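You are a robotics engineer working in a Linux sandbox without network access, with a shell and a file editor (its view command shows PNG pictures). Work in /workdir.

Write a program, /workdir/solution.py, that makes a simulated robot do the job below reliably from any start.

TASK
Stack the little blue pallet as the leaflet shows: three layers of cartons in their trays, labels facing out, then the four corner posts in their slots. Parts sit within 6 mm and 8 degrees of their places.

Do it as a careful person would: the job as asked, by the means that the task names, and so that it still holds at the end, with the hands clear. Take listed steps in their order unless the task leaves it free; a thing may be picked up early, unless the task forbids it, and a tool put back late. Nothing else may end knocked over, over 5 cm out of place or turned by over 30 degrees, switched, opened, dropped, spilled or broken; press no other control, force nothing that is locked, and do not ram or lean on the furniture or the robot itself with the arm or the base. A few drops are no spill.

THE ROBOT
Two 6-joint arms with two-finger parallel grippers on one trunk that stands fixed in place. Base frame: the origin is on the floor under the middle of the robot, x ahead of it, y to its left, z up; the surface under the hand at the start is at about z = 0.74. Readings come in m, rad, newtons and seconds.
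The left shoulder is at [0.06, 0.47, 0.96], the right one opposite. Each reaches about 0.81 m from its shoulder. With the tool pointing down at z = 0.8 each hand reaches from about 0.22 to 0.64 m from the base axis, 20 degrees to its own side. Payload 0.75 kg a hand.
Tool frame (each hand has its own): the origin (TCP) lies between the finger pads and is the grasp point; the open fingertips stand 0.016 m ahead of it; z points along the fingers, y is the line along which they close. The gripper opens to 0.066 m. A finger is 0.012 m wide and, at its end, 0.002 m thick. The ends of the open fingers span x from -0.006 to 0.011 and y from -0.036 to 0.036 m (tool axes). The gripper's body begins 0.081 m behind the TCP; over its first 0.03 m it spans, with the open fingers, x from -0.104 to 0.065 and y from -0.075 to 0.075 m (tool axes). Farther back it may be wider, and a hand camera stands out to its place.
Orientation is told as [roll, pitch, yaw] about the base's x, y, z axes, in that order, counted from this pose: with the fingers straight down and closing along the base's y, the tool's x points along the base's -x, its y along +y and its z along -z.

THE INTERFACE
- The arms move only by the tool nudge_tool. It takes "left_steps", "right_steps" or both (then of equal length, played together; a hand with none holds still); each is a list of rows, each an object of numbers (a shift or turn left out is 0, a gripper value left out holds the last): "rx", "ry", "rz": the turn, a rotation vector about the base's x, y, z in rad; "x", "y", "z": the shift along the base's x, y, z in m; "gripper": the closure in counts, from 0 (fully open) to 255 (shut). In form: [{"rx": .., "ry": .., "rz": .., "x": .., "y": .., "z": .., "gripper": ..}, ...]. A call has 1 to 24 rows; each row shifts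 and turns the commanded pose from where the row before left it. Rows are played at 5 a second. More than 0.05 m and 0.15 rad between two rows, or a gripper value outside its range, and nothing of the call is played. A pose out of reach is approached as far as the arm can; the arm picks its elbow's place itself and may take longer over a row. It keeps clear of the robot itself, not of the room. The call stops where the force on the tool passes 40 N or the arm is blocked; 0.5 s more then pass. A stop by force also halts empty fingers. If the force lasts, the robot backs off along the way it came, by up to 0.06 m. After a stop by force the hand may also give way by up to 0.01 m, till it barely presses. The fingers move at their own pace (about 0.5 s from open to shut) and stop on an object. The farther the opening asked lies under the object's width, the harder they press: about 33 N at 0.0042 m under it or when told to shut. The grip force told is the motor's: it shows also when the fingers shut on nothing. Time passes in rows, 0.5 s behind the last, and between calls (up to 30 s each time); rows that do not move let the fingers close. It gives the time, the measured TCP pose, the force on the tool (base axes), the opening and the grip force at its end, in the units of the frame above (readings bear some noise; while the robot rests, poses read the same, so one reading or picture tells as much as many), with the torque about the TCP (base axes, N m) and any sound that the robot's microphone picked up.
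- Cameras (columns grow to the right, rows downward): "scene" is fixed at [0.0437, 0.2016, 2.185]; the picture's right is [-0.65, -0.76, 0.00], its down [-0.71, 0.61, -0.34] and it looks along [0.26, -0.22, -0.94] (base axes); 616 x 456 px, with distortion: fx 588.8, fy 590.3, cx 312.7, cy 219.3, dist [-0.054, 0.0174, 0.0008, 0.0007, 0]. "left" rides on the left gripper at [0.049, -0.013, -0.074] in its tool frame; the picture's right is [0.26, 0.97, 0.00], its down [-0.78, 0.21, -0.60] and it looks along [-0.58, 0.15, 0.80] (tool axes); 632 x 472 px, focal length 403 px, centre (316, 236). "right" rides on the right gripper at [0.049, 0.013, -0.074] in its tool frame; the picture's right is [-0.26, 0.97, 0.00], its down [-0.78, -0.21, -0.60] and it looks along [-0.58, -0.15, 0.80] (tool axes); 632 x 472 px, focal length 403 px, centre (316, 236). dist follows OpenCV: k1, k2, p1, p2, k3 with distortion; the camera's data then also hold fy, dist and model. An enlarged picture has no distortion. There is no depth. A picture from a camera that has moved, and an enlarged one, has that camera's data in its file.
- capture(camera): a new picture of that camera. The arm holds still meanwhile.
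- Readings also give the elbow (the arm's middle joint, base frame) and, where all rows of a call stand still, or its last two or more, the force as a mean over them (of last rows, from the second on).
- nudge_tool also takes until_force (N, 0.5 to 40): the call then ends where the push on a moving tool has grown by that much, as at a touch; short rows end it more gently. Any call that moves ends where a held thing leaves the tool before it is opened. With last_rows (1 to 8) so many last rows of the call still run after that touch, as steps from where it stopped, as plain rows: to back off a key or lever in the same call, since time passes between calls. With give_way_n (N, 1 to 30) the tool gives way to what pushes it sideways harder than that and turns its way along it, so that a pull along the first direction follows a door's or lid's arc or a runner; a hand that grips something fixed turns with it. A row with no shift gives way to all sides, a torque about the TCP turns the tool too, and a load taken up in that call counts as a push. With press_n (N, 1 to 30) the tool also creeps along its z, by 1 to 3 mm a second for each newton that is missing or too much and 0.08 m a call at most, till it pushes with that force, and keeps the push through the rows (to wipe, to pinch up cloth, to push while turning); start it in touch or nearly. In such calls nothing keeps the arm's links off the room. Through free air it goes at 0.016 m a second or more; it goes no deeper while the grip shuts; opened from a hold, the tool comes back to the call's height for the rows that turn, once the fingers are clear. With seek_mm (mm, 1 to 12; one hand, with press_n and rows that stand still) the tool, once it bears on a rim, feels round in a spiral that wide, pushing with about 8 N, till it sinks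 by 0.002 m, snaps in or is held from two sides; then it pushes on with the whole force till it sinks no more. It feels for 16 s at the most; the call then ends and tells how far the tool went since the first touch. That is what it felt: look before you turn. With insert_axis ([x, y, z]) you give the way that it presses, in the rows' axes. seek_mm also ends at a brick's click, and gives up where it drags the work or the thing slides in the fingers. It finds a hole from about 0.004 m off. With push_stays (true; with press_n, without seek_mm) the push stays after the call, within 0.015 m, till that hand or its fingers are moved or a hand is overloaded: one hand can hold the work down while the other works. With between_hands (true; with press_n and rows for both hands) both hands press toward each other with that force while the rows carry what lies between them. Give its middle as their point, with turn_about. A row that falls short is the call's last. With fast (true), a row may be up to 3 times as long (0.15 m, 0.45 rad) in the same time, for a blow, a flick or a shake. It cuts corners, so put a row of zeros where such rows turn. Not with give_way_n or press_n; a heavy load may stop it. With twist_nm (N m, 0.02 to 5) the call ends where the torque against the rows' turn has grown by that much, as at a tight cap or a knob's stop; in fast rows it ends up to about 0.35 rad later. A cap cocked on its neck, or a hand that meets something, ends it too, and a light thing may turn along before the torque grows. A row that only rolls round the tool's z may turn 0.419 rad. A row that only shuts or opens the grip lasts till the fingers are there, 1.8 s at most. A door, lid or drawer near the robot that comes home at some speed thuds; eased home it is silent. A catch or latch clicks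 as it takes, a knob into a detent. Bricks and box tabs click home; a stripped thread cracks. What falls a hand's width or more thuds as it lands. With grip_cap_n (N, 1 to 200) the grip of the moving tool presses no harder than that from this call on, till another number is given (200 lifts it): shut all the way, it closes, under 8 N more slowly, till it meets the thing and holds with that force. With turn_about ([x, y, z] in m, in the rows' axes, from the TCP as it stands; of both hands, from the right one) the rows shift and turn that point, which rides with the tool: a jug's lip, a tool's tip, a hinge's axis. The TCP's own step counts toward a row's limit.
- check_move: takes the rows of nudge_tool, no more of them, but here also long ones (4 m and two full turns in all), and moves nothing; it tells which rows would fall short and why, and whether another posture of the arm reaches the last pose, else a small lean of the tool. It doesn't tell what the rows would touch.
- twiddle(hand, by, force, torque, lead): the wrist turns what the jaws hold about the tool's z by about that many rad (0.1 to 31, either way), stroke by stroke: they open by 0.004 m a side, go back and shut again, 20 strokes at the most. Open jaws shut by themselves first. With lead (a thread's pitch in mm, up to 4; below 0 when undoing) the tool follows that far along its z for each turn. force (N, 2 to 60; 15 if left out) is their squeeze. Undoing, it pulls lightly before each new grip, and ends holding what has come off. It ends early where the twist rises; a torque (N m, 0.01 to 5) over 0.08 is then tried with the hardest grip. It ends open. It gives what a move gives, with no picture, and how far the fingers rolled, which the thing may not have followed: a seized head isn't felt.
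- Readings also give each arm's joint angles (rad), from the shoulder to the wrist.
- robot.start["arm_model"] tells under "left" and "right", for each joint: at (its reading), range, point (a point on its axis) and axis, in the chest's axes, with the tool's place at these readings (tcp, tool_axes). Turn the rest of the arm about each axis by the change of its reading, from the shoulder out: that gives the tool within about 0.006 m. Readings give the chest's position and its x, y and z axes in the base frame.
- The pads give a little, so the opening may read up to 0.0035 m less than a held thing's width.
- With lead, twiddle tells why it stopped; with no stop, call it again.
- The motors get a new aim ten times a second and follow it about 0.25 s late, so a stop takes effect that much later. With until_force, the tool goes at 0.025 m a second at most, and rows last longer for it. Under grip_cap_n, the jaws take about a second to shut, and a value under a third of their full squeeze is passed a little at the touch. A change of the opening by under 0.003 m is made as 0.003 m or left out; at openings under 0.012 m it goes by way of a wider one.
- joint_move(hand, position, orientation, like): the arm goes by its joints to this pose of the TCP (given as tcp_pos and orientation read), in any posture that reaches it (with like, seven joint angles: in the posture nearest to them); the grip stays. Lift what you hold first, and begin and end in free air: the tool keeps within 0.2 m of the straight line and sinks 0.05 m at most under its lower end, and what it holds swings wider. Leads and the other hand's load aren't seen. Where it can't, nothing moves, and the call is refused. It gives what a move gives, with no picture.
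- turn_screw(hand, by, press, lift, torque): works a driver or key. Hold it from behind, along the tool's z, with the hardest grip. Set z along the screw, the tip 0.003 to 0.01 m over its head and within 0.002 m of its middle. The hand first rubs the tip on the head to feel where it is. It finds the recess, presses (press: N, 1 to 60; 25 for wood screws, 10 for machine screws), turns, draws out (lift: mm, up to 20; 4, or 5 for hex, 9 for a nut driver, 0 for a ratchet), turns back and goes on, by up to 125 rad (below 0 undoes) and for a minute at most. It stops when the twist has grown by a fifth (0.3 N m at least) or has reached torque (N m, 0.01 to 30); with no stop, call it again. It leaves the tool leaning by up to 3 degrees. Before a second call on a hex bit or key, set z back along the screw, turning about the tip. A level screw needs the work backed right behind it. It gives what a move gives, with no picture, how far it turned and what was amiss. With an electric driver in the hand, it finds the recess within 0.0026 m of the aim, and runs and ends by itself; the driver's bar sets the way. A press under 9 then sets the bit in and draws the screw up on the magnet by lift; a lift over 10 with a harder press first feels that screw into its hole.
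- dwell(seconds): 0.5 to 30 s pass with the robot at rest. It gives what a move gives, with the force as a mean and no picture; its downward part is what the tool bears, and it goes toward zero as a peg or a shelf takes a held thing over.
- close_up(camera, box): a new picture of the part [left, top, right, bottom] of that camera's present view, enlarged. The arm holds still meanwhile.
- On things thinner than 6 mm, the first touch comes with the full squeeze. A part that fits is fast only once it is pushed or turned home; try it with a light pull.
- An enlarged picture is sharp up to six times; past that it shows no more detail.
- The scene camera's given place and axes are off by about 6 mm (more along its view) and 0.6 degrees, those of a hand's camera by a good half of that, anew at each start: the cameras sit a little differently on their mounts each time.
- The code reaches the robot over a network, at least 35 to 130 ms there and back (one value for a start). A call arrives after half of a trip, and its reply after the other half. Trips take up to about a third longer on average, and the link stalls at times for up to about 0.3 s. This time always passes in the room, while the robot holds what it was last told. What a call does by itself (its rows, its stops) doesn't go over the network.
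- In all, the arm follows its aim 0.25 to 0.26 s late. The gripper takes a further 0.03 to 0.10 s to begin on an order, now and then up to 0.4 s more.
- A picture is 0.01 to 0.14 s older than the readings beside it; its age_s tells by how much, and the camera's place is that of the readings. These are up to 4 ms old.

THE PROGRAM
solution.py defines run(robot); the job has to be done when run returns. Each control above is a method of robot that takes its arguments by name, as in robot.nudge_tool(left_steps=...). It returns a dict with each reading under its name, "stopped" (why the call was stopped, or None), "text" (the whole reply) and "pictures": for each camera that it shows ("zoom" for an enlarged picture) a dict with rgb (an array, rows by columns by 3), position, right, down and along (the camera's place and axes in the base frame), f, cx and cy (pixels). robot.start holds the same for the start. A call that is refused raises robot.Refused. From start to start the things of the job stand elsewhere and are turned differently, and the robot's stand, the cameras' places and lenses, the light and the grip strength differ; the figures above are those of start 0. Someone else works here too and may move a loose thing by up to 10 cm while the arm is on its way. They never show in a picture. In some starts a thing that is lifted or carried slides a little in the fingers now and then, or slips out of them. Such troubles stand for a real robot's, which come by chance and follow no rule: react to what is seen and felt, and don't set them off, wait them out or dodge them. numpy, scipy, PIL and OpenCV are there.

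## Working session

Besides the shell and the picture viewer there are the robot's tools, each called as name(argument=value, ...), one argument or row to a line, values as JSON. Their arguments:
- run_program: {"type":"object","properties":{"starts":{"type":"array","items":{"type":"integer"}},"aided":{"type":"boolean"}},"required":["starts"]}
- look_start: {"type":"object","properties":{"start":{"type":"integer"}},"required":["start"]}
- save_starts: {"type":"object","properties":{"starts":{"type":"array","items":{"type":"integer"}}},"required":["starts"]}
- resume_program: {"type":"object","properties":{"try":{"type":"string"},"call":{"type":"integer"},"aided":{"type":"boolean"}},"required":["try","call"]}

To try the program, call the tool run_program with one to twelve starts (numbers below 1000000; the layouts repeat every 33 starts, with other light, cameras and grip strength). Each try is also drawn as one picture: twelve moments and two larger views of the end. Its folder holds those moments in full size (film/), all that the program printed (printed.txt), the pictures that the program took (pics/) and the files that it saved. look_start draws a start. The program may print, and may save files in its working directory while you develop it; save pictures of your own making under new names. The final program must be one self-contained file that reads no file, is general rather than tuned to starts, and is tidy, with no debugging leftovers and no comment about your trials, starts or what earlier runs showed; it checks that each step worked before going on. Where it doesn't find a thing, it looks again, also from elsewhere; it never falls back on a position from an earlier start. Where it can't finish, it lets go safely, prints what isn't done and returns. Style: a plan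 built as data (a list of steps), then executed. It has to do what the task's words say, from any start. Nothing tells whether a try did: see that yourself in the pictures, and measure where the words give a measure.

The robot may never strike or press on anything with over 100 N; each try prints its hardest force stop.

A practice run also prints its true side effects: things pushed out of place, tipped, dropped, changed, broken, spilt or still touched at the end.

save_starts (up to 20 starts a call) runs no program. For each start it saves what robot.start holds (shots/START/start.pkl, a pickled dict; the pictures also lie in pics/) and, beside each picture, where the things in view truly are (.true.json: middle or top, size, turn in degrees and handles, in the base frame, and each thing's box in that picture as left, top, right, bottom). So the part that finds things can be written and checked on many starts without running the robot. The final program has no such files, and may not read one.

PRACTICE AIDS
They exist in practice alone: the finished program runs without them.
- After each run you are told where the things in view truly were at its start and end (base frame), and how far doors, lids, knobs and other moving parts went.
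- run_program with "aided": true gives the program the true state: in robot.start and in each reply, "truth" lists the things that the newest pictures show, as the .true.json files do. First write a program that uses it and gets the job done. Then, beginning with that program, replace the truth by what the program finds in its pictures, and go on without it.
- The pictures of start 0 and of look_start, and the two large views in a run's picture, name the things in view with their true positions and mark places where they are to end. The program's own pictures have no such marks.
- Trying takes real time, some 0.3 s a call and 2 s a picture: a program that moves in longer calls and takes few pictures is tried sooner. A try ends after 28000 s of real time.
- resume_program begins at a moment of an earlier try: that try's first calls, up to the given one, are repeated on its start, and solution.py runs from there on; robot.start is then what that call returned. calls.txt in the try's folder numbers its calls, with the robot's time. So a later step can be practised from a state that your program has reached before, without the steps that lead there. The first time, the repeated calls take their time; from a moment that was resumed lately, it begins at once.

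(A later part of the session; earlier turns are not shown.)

```bash
cd /workdir && cat src/07_planner.py
```

```text
# ---------------------------------------------------------------- choosing hand, grasp and place

Grasp = namedtuple("Grasp", "tool square opening cost rough")
Handling = namedtuple("Handling", "grasps width hover")
Move = namedtuple("Move", "cost arm body grasp target")
Stroke = namedtuple("Stroke", "cost arm body tools opening")
STAND_OFF = shift(z=-0.055)
DRAG_PRESS, TIPPING_LEVER = 12 * MM, 28 * MM


def finger_room(kind, tool, opening):
    """How far each open finger stays from a part while the hand comes in to a pose in the part's frame."""
    fingers = finger_points(opening, np.arange(15.5, -60, -2.5), 4)
    way = carry((tool @ shift(z=-np.linspace(0, 0.03, 4)))[:, None], fingers)
    return Obstacles([(SHAPES[kind], shift())], furniture=False).clearance(way).min(0)


def carton_grasps():
    """Across the width. Rough ones are not square to the faces and only serve to fetch a far carton."""
    grasps = []
    for yaw, along, tilt in grid((0, 180), (0, -8, 8, -16, 16, -25, 25), (0, -12, 12, -24, 24, -36, 36, -50, 50)):
        point, cost = np.array([along, 0, 19 + abs(tilt) / 25]) * MM, abs(along) / 25 + (tilt / 24) ** 2
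        square = fingers_at(point, yaw * DEG, tilt * DEG)
        grasps.append(Grasp(square, square, 57 * MM, cost, False))
        if tilt in (0, 24, 36, 50) and abs(along) in (0, 25):
            for twist, skew in grid((0, -14, 14, -26, 26), (0, -12, 12, -22, 22))[1:]:
                tool = fingers_at(point, (yaw + twist) * DEG, tilt * DEG, skew * DEG)
                tool = tool @ shift(y=-np.subtract(*finger_room("brown", tool, WIDE_OPEN)) / 2)
                room = finger_room("brown", tool, WIDE_OPEN).min()
                awkward = 4 + (twist / 14) ** 2 + (skew / 10) ** 2 + 15 * MM / max(room, MM)
                grasps += [Grasp(tool, square, WIDE_OPEN, cost + awkward, True)] * int(room > 2.5 * MM)
    return grasps


def tray_grasps():
    grasps = []
    for side, yaw, along, tilt in grid(range(4), (0, 180), (0, -25, 25, -48, 48), (0, -12, 12, -24, 24, -36, 36, -48, 48)):
        point = np.array([along, 69.25, 5.5 + abs(tilt) / 18]) * MM
        tool = turn(Z, side * QUARTER) @ fingers_at(point, yaw * DEG, tilt * DEG)
        grasps.append(Grasp(tool, tool, 20 * MM, abs(along) / 30 + (tilt / 24) ** 2, False))
    return [grasp for grasp in grasps if finger_room("tray", grasp.tool, grasp.opening).min() > 1 * MM]


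def post_grasps():
    """By the top of either leg. With the rough ones the camera cannot see the foot."""
    grasps, other_leg, other_finger = [], np.eye(4)[[1, 0, 2, 3]], np.diag([1, -1, 1, 1])
    for blind, tilt in grid((0, 1), (-44, -34, -24, -12, 0, 6, 12, 18, 24, 32, 40, 48)):
        backward = max(-tilt, 0)
        point = np.array([-13.5 - 2.5 * blind - backward / 4.5, -1.5, POST_LENGTH - 12 + backward / 15]) * MM
        first = fingers_at(point, 0, tilt * DEG) if blind else fingers_at(point, np.pi, -tilt * DEG)
        for tool in (first, other_leg @ first @ other_finger):
            grasps.append(Grasp(tool, tool, 15 * MM, min(((tilt - 11) / 10) ** 2, 3 + abs(tilt) / 8),
                                bool(blind or not 0 <= tilt <= 24)))
    return [grasp for grasp in grasps if finger_room("post", grasp.tool, grasp.opening).min() > 0]


HANDLING = {"tray": Handling(tray_grasps(), 2.5 * MM, 40 * MM), "post": Handling(post_grasps(), 3 * MM, 33 * MM),
            **dict.fromkeys(CARTONS, Handling(carton_grasps(), 44 * MM, 52 * MM))}


def present_grasp(body):
    tool = inverse(body.local)
    return HANDLING[body.kind].grasps[0]._replace(tool=tool, square=tool)


class Planner:
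    """Finds moves: a hand and a grasp that suit both where a part is and where it is to go."""

    def __init__(self, cell):
        self.cell, self.builder = cell, cell.arms["right"]
        self.way, self.failures = [], []

    def costs(self, arm, body, pose, grasps, extra=(), slack=0.0):
        """How awkward each grasp is with the body at a pose: infinite if out of reach or obstructed."""
        tools = pose @ np.array([grasp.tool for grasp in grasps])
        lifted = shift(z=HANDLING[body.kind].hover * np.array([[0], [0.3], [1]])) @ tools
        joints, reached = arm.solve(np.concatenate([lifted, [tools @ STAND_OFF]]), REACH + slack)
        costs = np.full(len(grasps), np.inf)
        obstacles = self.cell.obstacles([body], extra)
        for opening in {grasp.opening for grasp in grasps}:
            chosen = np.nonzero(reached.all(0) & [grasp.opening == opening for grasp in grasps])[0]
            if len(chosen):
                centres, radii = arm.balls(joints[:, chosen], opening)
                room = obstacles.clearance(centres, radii + 0.006 * (radii > 0), 0.02).min(0)
                stretch = np.clip(1 - joints[:, chosen, 2].min(0) / 0.8, 0, 1)
                awkward = 2 * np.exp(-np.maximum(room, 0) / 0.004) + 2 * stretch
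                costs[chosen] = np.where(room > 1.5 * MM - slack / 2, awkward, np.inf)
        for failure in self.failures:
            costs += 1.5 * (norm((tools - failure)[:, :3] * [0.05, 0.05, 0.05, 1], axis=(1, 2)) < 0.014)
        return costs

    @contextlib.contextmanager
    def trying(self, move):
        """If a move meets a setback, others are preferred to it from then on."""
        tools = [move.body.pose() @ move.grasp.tool, move.target @ move.grasp.square]
        try:
            yield
        except Setback:
            self.failures += tools
            raise

    def allows(self, arm, body, pose, grasp):
        """Whether a grasp that was chosen before is still just about possible."""
        return np.isfinite(self.costs(arm, body, pose, [grasp], slack=0.005)[0])

    def pick_ups(self, arm, body, rough):
        """The grasps by which an arm can take a body where it is, with their costs, best first."""
        grasps = [grasp for grasp in HANDLING[body.kind].grasps if rough or not grasp.rough]
        costs = self.costs(arm, body, body.pose(), grasps) + [grasp.cost for grasp in grasps]
        return [(costs[k], grasps[k]) for k in np.argsort(costs) if np.isfinite(costs[k])]

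    def direct(self, body, targets):
        """The building arm's best move straight to one of some equivalent poses, or None."""
        pick_ups, moves = self.pick_ups(self.builder, body, False), []
        for target in targets if pick_ups else []:
            costs = self.costs(self.builder, body, target, [grasp for _, grasp in pick_ups])
            costs += [cost for cost, _ in pick_ups]
            moves.append(Move(costs.min(), self.builder, body, pick_ups[costs.argmin()][1], target))
        return cheapest(moves)

    def reserved(self):
        """What the pallet will sweep on its way to the working place, and the stack that will stand there."""
        return [(SHAPES["pallet"], pose) for pose in self.way] + [(TOWER, (self.way or [self.cell.pallet.pose()])[-1])]

    def free_spots(self, body, keep_clear):
        """Poses on the table with room round them, those that the building arm reaches well coming first."""
        yaws = np.arange(0, 360, 30) * DEG
        spots = upright(*grid(np.arange(0.305, 0.68, 0.025), np.arange(-0.58, 0.56, 0.025), yaws).T)
        outline = OUTLINES[body.kind]
        points = carry(spots, outline[outline[:, Z] == 0] + [0, 0, 0.01])
        taken = Obstacles(self.cell.scene([body]) + self.reserved() + list(keep_clear), furniture=False)
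        wanted = 0.1 if body.kind == "post" else 0.04
        room = taken.clearance(points, limit=wanted)
        beyond = np.abs(apart(spots, SHOULDERS[self.builder.hand]) - 0.43) - 0.12
        cost = 25 * np.maximum(beyond, 0) + 2 * apart(spots, body.pose()) + 40 * (wanted - room)
        usable = (room > 0.018) & (points[..., X].min(1) > MAT[X][0] + 0.008) & (apart(spots, body.pose()) > 0.02)
        return spots[usable], cost[usable]

    def stop_over(self, body, targets=(), holder=None, keep_clear=()):
        """The best move to a free spot, or None. With targets, the spot must be a better start for them."""
        spots, costs = self.free_spots(body, keep_clear)
        arms = self.cell.arms.values() if holder is None else [holder]
        outlook = self.outlook(body, targets)
        limit = max(10, outlook(body.pose()) - 0.5) if targets else np.inf
        moves = []
        for arm in arms:
            if holder is None:
                pick_ups = self.pick_ups(arm, body, True)[:6]
            else:
                pick_ups = [(0, present_grasp(body))]
            if not pick_ups:
                continue
            pick_ups = [(cost, grasp._replace(tool=grasp.square), grasp) for cost, grasp in pick_ups]
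            tools = spots[:, None] @ np.array([square.tool for _, square, _ in pick_ups])
            reached = arm.solve(shift(z=HANDLING[body.kind].hover) @ tools, REACH - 0.004)[1].any(1)
            found = 0
            for k in [k for k in np.argsort(costs) if reached[k]][:150]:
                there = self.costs(arm, body, spots[k], [square for _, square, _ in pick_ups])
                there += [cost for cost, _, _ in pick_ups]
                if np.isfinite(there.min()):
                    onward = outlook(spots[k])
                    cost = there.min() + costs[k] + onward if onward < limit else np.inf
                    moves.append(Move(cost, arm, body, pick_ups[there.argmin()][2], spots[k]))
                    found += 1 if onward < 10 else 0.15 if onward < limit else 0
                if found >= 6:
                    break
        return cheapest(moves)

    def outlook(self, body, targets):
        """A function that tells how hard it is to take a body on from a spot: under 10 if the builder can do it.

        Without targets the body is wanted later, when the stack may have grown."""
        grasps = [grasp for grasp in HANDLING[body.kind].grasps if not grasp.rough]
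        own, tower = np.array([grasp.cost for grasp in grasps]), [] if targets else self.reserved()[-1:]
        arrival = own + np.min([self.costs(self.builder, body, target, grasps) for target in targets] or [0], 0)

        def onward(spot):
            alone = (self.costs(self.builder, body, spot, grasps, tower, -0.005) + arrival).min()
            if np.isfinite(alone):
                return min(alone, 9)
            return 10 + min((self.costs(self.cell.arms["left"], body, spot, grasps, tower, -0.005) + own).min(), 10)

        return onward

    def within_grasp(self, body):
        return any(self.pick_ups(arm, body, True) for arm in self.cell.arms.values())

    def meeting_place(self):
        """The place clear of the stack and the fixtures that both hands reach best."""
        spots = upright(*grid(np.arange(0.33, 0.6, 0.02), np.arange(-0.3, 0.3, 0.02), (0,)).T)
        fixtures = [(body.shape, body.pose()) for body in (self.cell.rack, self.cell.leaflet)]
        room = Obstacles(self.reserved() + fixtures, furniture=False).clearance(spots[:, None, :3, 3], limit=0.09)
        return spots[np.argmin(np.maximum(*(apart(spots, shoulder) for shoulder in SHOULDERS.values())) - 5 * room)]

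    def make_room(self, body):
        """The best move that clears the hand's way to a body or, if that is free, a place to hand it over; or None."""
        if self.within_grasp(body):
            lane = [self.meeting_place()]
        else:
            toward = (SHOULDERS[self.cell.nearer_arm(body).hand] - body.pose())[:2, 3]
            lane = [shift(*distance * toward / norm(toward)) @ flattened(body.pose()) for distance in (0.08, 0, 0.16)]
        near = [other for other in self.cell.present([body, *self.cell.load()])
                if other.kind in HANDLING and apart(other.pose(), lane[0]) < 0.17]
        near.sort(key=lambda other: apart(other.pose(), lane[0]) - 0.5 * other.centre()[Z])
        return first(self.stop_over(other, keep_clear=[(TOWER, pose) for pose in lane]) for other in near)

    def footprint_gaps(self, shape, way, bodies):
        """Seen from above, how near a shape comes to each of some bodies on a way."""
        swept = Obstacles([(shape, pose) for pose in way], furniture=False)
        outlines = (carry(body.pose(), OUTLINES[body.kind]) * [1, 1, 0] + [0, 0, TABLE + 0.01] for body in bodies)
        return np.array([swept.clearance(points, limit=0.1) for points in outlines])

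    def blockers(self, way):
        """The loose things that the pallet would come near on a way, or None if a fixture is among them."""
        bodies = [body for body in self.cell.present([self.cell.pallet]) if body.parent is None]
        passing, final = (self.footprint_gaps(SHAPES["pallet"], poses, bodies) for poses in (way, way[-1:]))
        fixed = np.array([body.kind in ("rack", "leaflet") for body in bodies])
        near = np.where(fixed, (passing < 0.012) | (final < 0.06), (passing < 0.008) | (final < 0.018))
        return None if (near & fixed).any() else list(itertools.compress(bodies, near))

    def choose_way(self):
        """Picks a working place well within the building arm's reach, and the way there."""
        start, shoulder, options = self.cell.pallet.pose(), SHOULDERS[self.builder.hand], []
        x0, y0, yaw = start[X, 3], start[Y, 3], heading(start)
        for x, y in grid(np.arange(0.355, 0.54, 0.015), np.arange(-0.3, 0, 0.015)):
            goal = upright(x, y, yaw)
            radius, front = apart(goal, shoulder), carry(goal, OUTLINES["pallet"])[:, X].min()
            if not 0.43 < radius < 0.54 or front < MAT[X][0] + 0.005:
                continue
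            cramped = max(0.0, 0.09 - self.footprint_gaps(SHAPES["pallet"], [goal], [self.cell.rack])[0])
            for via in (goal, upright(x, y0, yaw), upright(x0, y, yaw)):
                way = [*between(start, via, 4), *between(via, goal, 4)]
                near = self.blockers(way)
                if near is not None:
                    cost = len(near) + sum(body.kind == "tray" for body in near) + 0.5 * (via is not goal)
                    cost += 6 * (apart(start, via) + apart(via, goal)) + 150 * cramped
                    options.append((cost + 30 * max(0, radius - 0.475) + 150 * max(0, radius - 0.5), way))
        if not options:
            raise GiveUp("there is no room for the pallet within reach")
        self.way = min(options, key=lambda option: option[0])[1]

    def stroke(self, body, goal):
        """The best way to draw a body to a goal with the finger pads pressed on its top, or None."""
        start, obstacles = body.pose(), self.cell.obstacles([body])
        travel = (goal - start)[:3, 3]
        ahead = travel / norm(travel)
        if body is self.cell.pallet:
            spots, opening = np.outer((0.03, 0.01, 0.045, 0.06), ahead), 0.05
        else:
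            spots, way = grid((0, -15, 15, -28, 28), (0, -8, 8, -14, 14)) * MM, ahead @ start[:3, :2]
            steady = (body.shape.high[0, :2] - spots * np.sign(way) > TIPPING_LEVER * np.abs(way)).all(1)
            spots, opening = spots[steady] @ start[:3, :2].T, 0.0
        top = start[:3, 3] + [0, 0, body.shape.high[:, Z].max()]
        along = shift(*np.outer(travel + 0.008 * ahead, np.linspace(0, 1, 5)))
        angles = grid(np.arange(0, 36, 5), (0, -10, 10, -20, 20, -30, 30, -45, 45)) * DEG
        costs = (20 * norm(spots - spots[0], axis=1)[:, None] + np.abs(angles).sum(1)).ravel()
        strokes = []
        for arm in self.cell.arms.values():
            outward = top - SHOULDERS[arm.hand][:3, 3]
            hands = [fingers_at(top + [0, 0, 0.005 * np.sin(tilt)], np.arctan2(outward[Y], outward[X]) + turned, tilt)
                     for tilt, turned in angles]
            tools = along @ (shift(*spots.T)[:, None] @ np.array(hands)).reshape(-1, 1, 4, 4)
            joints, reached = arm.solve(np.concatenate([tools, raised(tools[:, :1], 0.04)], 1))
            usable = reached.all(1) & arm.solve(raised(tools, -DRAG_PRESS))[1].all(1)
            total = costs + 3 * np.clip(1 - joints[..., 2].min(1) / 0.8, 0, 1) + (arm is not self.builder)
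            for k in [k for k in np.argsort(total) if usable[k]][:120]:
                if obstacles.clearance(*arm.balls(joints[k], opening)).min() > 0.009:
                    strokes.append(Stroke(total[k], arm, body, tools[k], opening))
                    break
        return cheapest(strokes)

    def draw_in(self, carton):
        """The best stroke that brings a far carton to where it can be taken, or at least nearer, or None."""
        start, others = carton.pose(), [body for body in self.cell.present([carton]) if body.parent is None]
        room = np.minimum(0.006, 0.8 * self.footprint_gaps(carton.shape, [start], others))
        plain = [grasp for grasp in HANDLING[carton.kind].grasps if not grasp.rough]
        options = []
        for length, bearing in grid((0.04, 0.07, 0.1, 0.14), np.arange(0, 360, 20) * DEG):
            goal = shift(length * np.cos(bearing), length * np.sin(bearing)) @ start
            far, was = (min(apart(pose, shoulder) for shoulder in SHOULDERS.values()) for pose in (goal, start))
            if far < was + 0.01 and (self.footprint_gaps(carton.shape, between(start, goal, 5), others) > room).all():
                taking = min((self.costs(arm, carton, goal, plain, slack=-0.008) + [grasp.cost for grasp in plain]).min()
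                             for arm in self.cell.arms.values())
                if np.isfinite(taking) or far < was - 0.02:
                    options.append((min(taking, 15) + 40 * (far - was) + 20 * length, goal))
        return first(self.stroke(carton, goal) for _, goal in sorted(options, key=lambda option: option[0]))


def cheapest(moves):
    return min((move for move in moves if move is not None and np.isfinite(move.cost)),
               key=lambda move: move.cost, default=None)


def first(options):
    return next((option for option in options if option is not None), None)


def first_move(moves):
    move = first(moves)
    if move is None:
        raise Setback("no hand can take the part")
    return move
```

```bash
cd /workdir && cat src/08_skills.py
```

```text
# ---------------------------------------------------------------- handling the parts

IN_HAND = np.r_[np.array([0.8, 0.5, 0.8]) * MM, np.array([0.8, 1.2, 0.8]) * DEG]
SLIDE = np.r_[np.array([3, 0.5, 3]) * MM, np.array([1, 4, 1]) * DEG]
FLEX = np.r_[np.array([0.45, 0.08, 0.45]) * MM, np.array([0.45, 0.6, 0.15]) * DEG]
SPLAY = turn(Y, 1.2 * DEG) @ turn(X, -1.2 * DEG)
SET_DOWN = {"post": doubt(1.2, 1.5, 1.2, 2), **dict.fromkeys(("tray", *CARTONS), doubt(1.5, 0.3, 0.25, 1.5))}
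POKES = np.array([(0, 0)] * 3 + [radius * np.array([np.cos(2.4 * k), np.sin(2.4 * k)])
                                 for k, radius in enumerate(np.linspace(0.7, 2, 13))]) * MM


def foot(body):
    """The lower corners of a body, in its own frame."""
    corners = body.shape.corners()
    return corners[corners[:, Z] == 0]


def pinch(body):
    """The frame of the fingertips, in that of the body between them."""
    return inverse(body.local) @ shift(*FINGERTIP)


def grips(arm, body):
    return arm.opening > max(HANDLING[body.kind].width - 5 * MM, 0.6 * MM)


class Handler:
    """Picks parts up and puts them down, looking before and after."""

    def __init__(self, cell, planner):
        self.cell, self.planner = cell, planner

    def pick(self, arm, body, grasp):
        cell, handling, planned = self.cell, HANDLING[body.kind], body.pose()
        ready = arm.reach(planned @ grasp.tool @ STAND_OFF)
        cell.travel(arm, ready, grasp.opening)
        if not cell.look(arm, body):
            self.find(arm, body)
            cell.travel(arm, ready, grasp.opening)
        if apart(body.pose(), planned) > 0.02 or not self.planner.allows(arm, body, body.pose(), grasp):
            raise Setback(f"the {body.kind} has to be taken in another way")
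        tool = body.pose() @ grasp.tool
        arm.settle(tool @ STAND_OFF, 6 * MM, tries=2)
        arm.glide([tool @ shift(z=-0.03), tool])
        askew = grasp.square is not grasp.tool
        if arm.settle(tool, 1.5 * MM, tries=3) > (8 if askew else 4) * MM:
            raise Setback(f"the fingers do not get round the {body.kind}")
        arm.grip(0)
        if not grips(arm, body) or arm.opening > handling.width + (18 if askew else 2) * MM:
            raise Setback(f"the fingers did not close on the {body.kind}")
        local = inverse(arm.pose()) @ body.pose()
        if not askew or arm.opening < handling.width - 0.8 * MM:
            local = displace(twist_of(local @ grasp.tool) * [1, 0, 1, 0, 1, 0]) @ inverse(grasp.square)
        if body in cell.load():
            self.jostle()
        body.attach(arm, local, np.zeros(6))
        body.loosen(IN_HAND * (4 if askew else 1), pinch(body))
        arm.held = body
        arm.glide(raised(arm.pose(), handling.hover))

    def find(self, arm, body):
        """Looks from farther off, and from several sides, for a part that does not show under the hand."""
        base, before = body.column()[-1], body.pose()
        for side in slanted_sides(arm, before)[:3]:
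            if self.cell.inspect(arm, body, sides=[side]):
                return
            if base.lost or apart(body.pose(), before) > 0.01:
                break
        else:
            self.cell.lose(body)
        raise Setback(f"the {body.kind} is not where it should be")

    def check_load(self, arm):
        """Measures how the load sits in the fingers, and what else shows. Returns the parts found."""
        cell, body, view = self.cell, arm.held, arm.photograph()
        if not grips(arm, body):
            raise Setback(f"the {body.kind} has slipped out of the fingers")
        found = []
        for slide in (FLEX, SLIDE, 2.5 * SLIDE)[:1 if body.kind == "tray" else 3]:
            if not found:
                body.loosen(slide, pinch(body))
                found += [body] * bool(cell.measure(view, body, max_reach=130))
        found += cell.review(view)
        cell.study(view, found)
        return found

    def holding(self, arm, target):
        """The tool pose that puts the load at a target."""
        return target @ inverse(arm.held.local)

    def bring(self, arm, target, tolerance, tries=4):
        """Moves the load until its foot is within a tolerance of a pose."""
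        arm.settle(self.holding(arm, target), tolerance, carry(arm.held.local, foot(arm.held)), tries)

    def offsets(self, arm, target):
        return carry(arm.held.pose(), foot(arm.held)) - carry(target, foot(arm.held))

    def sink(self, arm, target, press=0.0):
        """Moves the load gently down to a pose, or a little past it; tells how high above the pose it stays."""
        arm.glide(self.holding(arm, raised(target, -press)), GENTLE, free=False)
        return self.offsets(arm, target)[:, Z].mean()

    def lower(self, arm, target, tolerances=()):
        """Brings the load all but to rest, anew for each tolerance that it misses; tells how high it stays."""
        for tolerance in (*tolerances, np.inf):
            for press in (0, 2 * MM, 4 * MM):
                height = self.sink(arm, target, press)
                if height < 1.5 * MM:
                    break
            if height > 1.5 * MM or norm(self.offsets(arm, target)[:, :2], axis=1).max() < tolerance:
                return height
            arm.glide(raised(arm.pose(), 0.003), GENTLE)

    def release(self, arm, support, target):
        """Opens the fingers, draws back and looks at the part."""
        body, pose = arm.held, arm.held.pose()
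        resting = target if body.kind == "post" and support else upright(*pose[:2, 3], heading(pose), target[Z, 3])
        if body.kind == "tray" and support:
            resting = support.nearest_twin(resting)
        arm.grip(HANDLING[body.kind].grasps[0].opening)
        arm.held = None
        body.attach(support, resting if support is None else inverse(support.pose()) @ resting, SET_DOWN[body.kind])
        arm.glide(arm.pose() @ STAND_OFF)
        if not self.cell.look(arm, body):
            self.find(arm, body)

    def set_down(self, arm, spot):
        body = arm.held
        self.cell.travel(arm, arm.reach(self.holding(arm, raised(spot, HANDLING[body.kind].hover))))
        self.check_load(arm)
        self.bring(arm, raised(spot, 0.008), 3 * MM, 2)
        if self.lower(arm, spot) > 0.009:
            raise Setback(f"something is under the {body.kind}")
        if body.kind == "post":
            self.sink(arm, spot, 0.004)
        self.release(arm, None, spot)

    def let_go(self, arm):
        """The last resort: lowers the load until it meets something, and opens the fingers."""
        for _ in range(40):
            if self.sink(arm, raised(arm.held.pose(), -0.008)) > 0.005:
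                break
        arm.grip(min(arm.opening + 0.014, WIDE_OPEN))
        self.cell.lose(arm.held)
        arm.held = None
        arm.glide(arm.pose() @ STAND_OFF)

    def jostle(self, force=1.0):
        """Allows for the pallet and its top layer having been nudged."""
        self.cell.pallet.loosen(force * doubt(0.3, 0, 0, 0.15))
        for body in self.cell.top_layer():
            body.loosen(force * doubt(0.5, 0.05, 0.05, 0.4))

    def approach(self, arm, target):
        """Carries the load to above the stack, so that the stack shows beside it, and checks both."""
        body, tool = arm.held, self.holding(arm, target)
        side = np.sign(0.01 * HANDS[arm.hand] - body.local[Y, 3])
        across = (self.cell.pallet.pose() - tool @ shift(y=0.03 * side))[:2, 3]
        poses = np.array([shift(*share * across, height) @ tool for share, height in grid((1, 0.7, 0.3, 0), (0.1, 0.07))])
        joints, reached = arm.solve(poses)
        found = []
        for goal in joints[reached][::3]:
            self.cell.travel(arm, goal)
            found = self.check_load(arm)
            if any(part is not body for part in found):
                break
        else:
            if reached.any():
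                raise Setback("the stack does not show where it should be")
        if not self.planner.allows(arm, body, target, present_grasp(body)):
            raise Setback(f"the {body.kind} has slid too far in the fingers")

    def stack_tray(self, arm, support, seat):
        def goal(height):
            return self.cell.pallet.pose() @ raised(seat, height)

        self.approach(arm, goal(0))
        self.cell.travel(arm, arm.reach(self.holding(arm, goal(0.04))))
        arm.glide(self.holding(arm, goal(0.008)))
        self.check_load(arm)
        height = self.lower(arm, goal(0), np.array([0.7, 0.8, 0.9, 1.1, 1.4]) * MM)
        self.jostle()
        if height > 0.007:
            raise Setback("the tray does not go down")
        self.release(arm, support, goal(0))

    def stack_carton(self, arm, tray, seat):
        """Comes down outside the neighbours, moves in to pass the tray's rim, and sets the carton down."""
        carton, local = arm.held, raised(seat, -tray.seat()[Z, 3])

        def goal(height, outward=0.0):
            return tray.pose() @ shift(*outward * np.sign(seat[:2, 3]), height) @ local

        self.approach(arm, goal(0))
        self.cell.travel(arm, arm.reach(self.holding(arm, goal(0.052, 0.006))))
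        arm.glide([self.holding(arm, goal(height, 0.006)) for height in (0.045, 0.021)])
        for inward in (1.2 * MM, 2.8 * MM, 4.5 * MM):
            if carton not in self.check_load(arm):
                raise Setback("the carton does not sit in the fingers as it should")
            self.bring(arm, goal(0.018, -inward), 1.5 * MM, 3)
            if self.sink(arm, goal(0.005, -inward)) < 3.5 * MM and self.lower(arm, goal(0), [2 * MM]) < 4 * MM:
                self.jostle()
                return self.release(arm, tray, goal(0))
            arm.glide(raised(arm.pose(), 0.012))
            self.jostle(4)
        raise Setback("the carton does not go down")

    def insert_post(self, arm, pallet, seat):
        """Pokes in a widening ring until the foot goes into its slot. The top leans away from the trays meanwhile."""
        post = arm.held

        def goal(height, aside=(0.0, 0.0)):
            return pallet.pose() @ seat @ shift(*aside, (DECK - SLOT_FLOOR) * MM + height) @ SPLAY

        for pokes in np.array_split(POKES, 3):
            self.cell.travel(arm, arm.reach(*(self.holding(arm, goal(0.011, (out, out))) for out in (0.012, 0.008, 0.004))))
            found = self.check_load(arm)
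            if post not in found or len(found) < 2 or not self.planner.allows(arm, post, goal(-0.022), present_grasp(post)):
                raise Setback("the post cannot be lined up with its slot")
            if any(self.poke(arm, functools.partial(goal, aside=aside)) for aside in pokes):
                self.sink(arm, pallet.pose() @ seat, 0.002)
                self.jostle()
                return self.release(arm, pallet, pallet.pose() @ seat)
        raise Setback("the post does not find its slot")

    def poke(self, arm, goal):
        """Lines a post's foot up by eye and tries whether it goes in; lifts it again if not."""
        for _ in range(3):
            self.bring(arm, goal(0.004), 0.6 * MM, 2)
            self.check_load(arm)
            if norm(self.offsets(arm, goal(0)).mean(0)[:2]) < 0.8 * MM:
                break
        if self.sink(arm, goal(0), 0.005) < -0.002 and self.sink(arm, goal(0), 0.013) < -0.008:
            return True
        arm.glide(raised(arm.pose(), 0.004 - min(self.offsets(arm, goal(0))[:, Z].mean(), 0)), GENTLE)
        self.jostle()
        self.check_load(arm)
        return False

    def drag(self, stroke):
        """Presses the fingertips lightly on top of a body and draws it along."""
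        cell, (_, arm, body, tools, opening) = self.cell, stroke
        start = body.pose()
        cell.travel(arm, arm.reach(raised(tools[0], 0.04)), max(opening, 0.04))
        if not cell.look(arm, body):
            self.find(arm, body)
            cell.travel(arm, arm.reach(raised(tools[0], 0.04)), max(opening, 0.04))
        if apart(body.pose(), start) > 0.012:
            raise Setback(f"the {body.kind} is not where it was")
        tools = shift(*(body.pose() - start)[:3, 3]) @ tools
        arm.glide(raised(tools[0], 0.012), opening=opening)
        arm.glide([raised(tools[0], 0.004), raised(tools[0], -DRAG_PRESS)], free=False)
        arm.glide(raised(tools, -DRAG_PRESS), 0.012, free=False)
        body.attach(None, flattened(shift(*(arm.pose() - tools[0])[:3, 3]) @ body.pose()), doubt(10, 0.3, 0.15, 12))
        arm.rise(0.04)
        if not cell.inspect(arm, body, 0.28):
            cell.lose(body)
            raise Setback(f"the {body.kind} did not follow the hand")
```

```bash
cd /workdir && cat src/09_job.py
```

```text
# ---------------------------------------------------------------- the job

Slot = namedtuple("Slot", "kind pose under")
Step = namedtuple("Step", "name action slot")
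LAYERS = (("brown", 1), ("yellow", -1), ("brown", 1))
ATTEMPTS = 8


def poses_for(body, slot):
    """The ways in which a body may sit in a slot; a carton has its label on the slot's +y side."""
    quarters = range(4) if body.kind == "tray" else [2 * (body.kind in CARTONS and body.label < 0)]
    return [slot.pose @ turn(Z, k * QUARTER) for k in quarters]


def misfit(body, slot):
    """How far a stacked body's middle is from its place, and by what angle it is turned."""
    middle = shift(*body.shape.corners().mean(0))
    twists = [twist_of(inverse(pose @ middle) @ body.seat() @ middle) for pose in poses_for(body, slot)]
    return min(((norm(twist[:3]), norm(twist[3:])) for twist in twists), key=lambda pair: pair[1])


def fits(body, slot, leeway):
    """Whether a body sits well: neatly with no leeway, just within the job's measure with a leeway of 1."""
    distance, angle = misfit(body, slot)
    overhang = np.abs(carry(body.seat(), foot(body))[:, :2]).max() - body.shape.high[:, X].max()
    return (distance < (3.6 + 2 * leeway) * MM and angle < (4 + 3.5 * leeway) * DEG
            and (body.kind != "tray" or overhang < (1.1 + 2.9 * leeway) * MM))


class Job:
    """The steps of the plan. Each one looks at the state of things first, so it can be begun again."""

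    def __init__(self, robot, slots):
        self.cell, self.slots = Cell(robot), slots
        self.planner = Planner(self.cell)
        self.handler = Handler(self.cell, self.planner)
        self.calibrated, self.placings = [], {id(slot): 0 for slot in slots}

    def take_stock(self):
        cell = self.cell
        cell.survey_from_above()
        for arm in 2 * list(cell.arms.values()):
            if arm not in self.calibrated:
                self.calibrated += [arm] * cell.calibrate(arm)
            if arm not in self.calibrated:
                cell.sweep()
        cell.sweep()
        if cell.pallet.lost or len(self.calibrated) < len(cell.arms):
            raise Setback("the pallet is not to be seen")

    def account_for_all(self):
        self.cell.glance()
        if any(not body.searched for body in self.cell.missing()):
            self.cell.search()
        if self.cell.pallet.lost:
            self.cell.pallet.searched = False
            raise Setback("the pallet is not to be seen")

    def set_aside(self, moves):
        move = first_move(moves)
        with self.planner.trying(move):
            self.handler.pick(move.arm, move.body, move.grasp)
            self.handler.set_down(move.arm, move.target)

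    def fetch_pallet(self):
        cell, planner = self.cell, self.planner
        self.account_for_all()
        planner.choose_way()
        for _ in range(10):
            blockers = planner.blockers(planner.way)
            if not blockers:
                break
            self.set_aside(planner.stop_over(body) for body in blockers)
            self.account_for_all()
        if planner.blockers(planner.way) != []:
            raise Setback("the pallet's way is not clear")
        for goal in (planner.way[len(planner.way) // 2 - 1], planner.way[-1]):
            for _ in range(4):
                if apart(cell.pallet.pose(), goal) > 0.014:
                    self.handler.drag(first_move([planner.stroke(cell.pallet, goal)]))
        if apart(cell.pallet.pose(), planner.way[-1]) > 0.025:
            raise Setback("the pallet does not come")
        planner.way = []

    def occupant(self, slot):
        near = [body for body in self.cell.load() if body.kind == slot.kind and misfit(body, slot)[0] < 0.025]
        return near[0] if near else None

    def holds(self, slot, leeway=1.0):
        return slot is None or self.occupant(slot) is not None and fits(self.occupant(slot), slot, leeway)

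    def in_the_way(self, slot):
        """What has to come off the pallet before a slot can be worked on, in that order."""
        load, seated = self.cell.load(), [self.occupant(other) for other in self.slots]
        posts = [body for body in load if body.kind == "post"]
        above = [body for body in load if "post" not in (body.kind, slot.kind) and body is not self.occupant(slot)
                 and body.seat()[Z, 3] > slot.pose[Z, 3] + 1.5 * MM]
        lifts_tray = "tray" in [slot.kind] + [body.kind for body in above]
        return posts * lifts_tray + [body for body in load if body in above or body not in seated]

    def fill(self, slot):
        """Gets a part of the right kind into a slot, by way of the table if no single move does it."""
        cell, planner = self.cell, self.planner
        for _ in range(20):
            if self.holds(slot, min(self.placings[id(slot)] / 8, 1)) or not self.holds(slot.under):
                return
            self.account_for_all()
            if self.in_the_way(slot):
                self.set_aside([planner.stop_over(self.in_the_way(slot)[0])])
                continue
            loose = [body for body in cell.present(cell.load()) if body.kind == slot.kind]
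            loose.sort(key=lambda body: apart(body.pose(), cell.pallet.pose()))
            choice = [self.occupant(slot)] if self.occupant(slot) else loose
            targets = {body: [cell.pallet.pose() @ pose for pose in poses_for(body, slot)] for body in choice}
            moves = [planner.direct(body, targets[body]) for body in choice]
            move = cheapest([m._replace(cost=m.cost + 12 * apart(m.body.pose(), cell.pallet.pose())) for m in moves if m])
            if move is None:
                self.bring_nearer(choice, targets)
            elif slot.kind in CARTONS and abs(move.body.label) < LABEL_SURE:
                if not cell.read_label(move.body):
                    self.set_aside([planner.stop_over(move.body)])
            else:
                self.place(move, slot)
        raise Setback(f"no {slot.kind} stays in its place")

    def bring_nearer(self, choice, targets):
        """Carries one of some parts to a better place, or else draws it nearer, or else clears the way to it."""
        planner = self.planner
        move = first(planner.stop_over(body, targets[body]) for body in choice)
        loose = [body for body in choice if move is None and body.kind in CARTONS and body.parent is None]
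        stroke = first(planner.draw_in(body) for body in loose if not planner.within_grasp(body))
        if stroke is not None:
            self.handler.drag(stroke)
        else:
            self.set_aside(itertools.chain([move], map(planner.make_room, choice)))

    def place(self, move, slot):
        cell, handler = self.cell, self.handler
        seat = inverse(cell.pallet.pose()) @ move.target
        support = cell.pallet if slot.under is None else self.occupant(slot.under)
        put = {"tray": handler.stack_tray, "post": handler.insert_post}.get(slot.kind, handler.stack_carton)
        with self.planner.trying(move):
            handler.pick(move.arm, move.body, move.grasp)
            put(move.arm, support, seat)
        self.placings[id(slot)] += 1
        cell.survey_stack(move.arm)

    def recover(self):
        """Gets the hands empty and up after a setback, and sees whether the stack has suffered."""
        cell = self.cell
        for arm in cell.arms.values():
            if arm.held is not None and not grips(arm, arm.held):
                cell.lose(arm.held)
                arm.held = None
            if arm.held is None and arm.opening < 0.055:
                arm.grip(min(arm.opening + 0.014, WIDE_OPEN))
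            cell.disengage(arm)
            if arm.held is not None:
                self.handler.set_down(arm, first_move([self.planner.stop_over(arm.held, holder=arm)]).target)
        if cell.load():
            cell.survey_stack(self.planner.builder)

    def stand_clear(self):
        for arm in self.cell.arms.values():
            self.cell.park(arm)

    def withdraw(self):
        """Ends safely when the job cannot be finished."""
        with contextlib.suppress(Setback, self.cell.robot.Refused):
            self.recover()
        for arm in self.cell.arms.values():
            if arm.held is not None:
                self.handler.let_go(arm)
        self.stand_clear()


def make_plan():
    plan = [Step("find the parts", Job.take_stock, None), Step("draw the pallet within reach", Job.fetch_pallet, None)]
    tray = None
    for layer, (colour, mirror) in enumerate(LAYERS):
        floor = (DECK + layer * (TRAY_FLOOR + CARTON_HEIGHT)) * MM
        tray = Slot("tray", shift(z=floor), tray)
        plan.append(Step(f"tray {layer + 1}", Job.fill, tray))
        for k in range(4):
            pose = turn(Z, -mirror * k * QUARTER) @ shift(mirror * 23 * MM, 43 * MM, floor + TRAY_FLOOR * MM)
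            plan.append(Step(f"carton {k + 1} of layer {layer + 1}", Job.fill, Slot(colour, pose, tray)))
    for corner in range(4):
        plan.append(Step(f"post {corner + 1}", Job.fill, Slot("post", post_seat(corner, 76, SLOT_FLOOR), None)))
    return plan + [Step("stand clear", Job.stand_clear, None)]


def carry_out(job, step):
    trouble = None
    for _ in range(ATTEMPTS):
        try:
            if trouble is not None:
                job.recover()
            return step.action(job, *[step.slot] * (step.slot is not None))
        except (Setback, job.cell.robot.Refused, np.linalg.LinAlgError) as setback:
            trouble = setback
    raise GiveUp(trouble)


def run(robot):
    plan = make_plan()
    job, done = Job(robot, [step.slot for step in plan if step.slot]), 0
    try:
        for _ in range(3 * len(plan)):
            carry_out(job, plan[done])
            done = next((k for k in range(done + 1) if not job.holds(plan[k].slot)), done + 1)
            if done == len(plan):
                print("The pallet is stacked.")
                return
        raise GiveUp("the stack keeps shifting")
    except GiveUp as reason:
        print(f"Stopped because {reason}. Not done: {', '.join(step.name for step in plan[done:])}.")
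    with contextlib.suppress(Setback, robot.Refused):
        job.withdraw()
```

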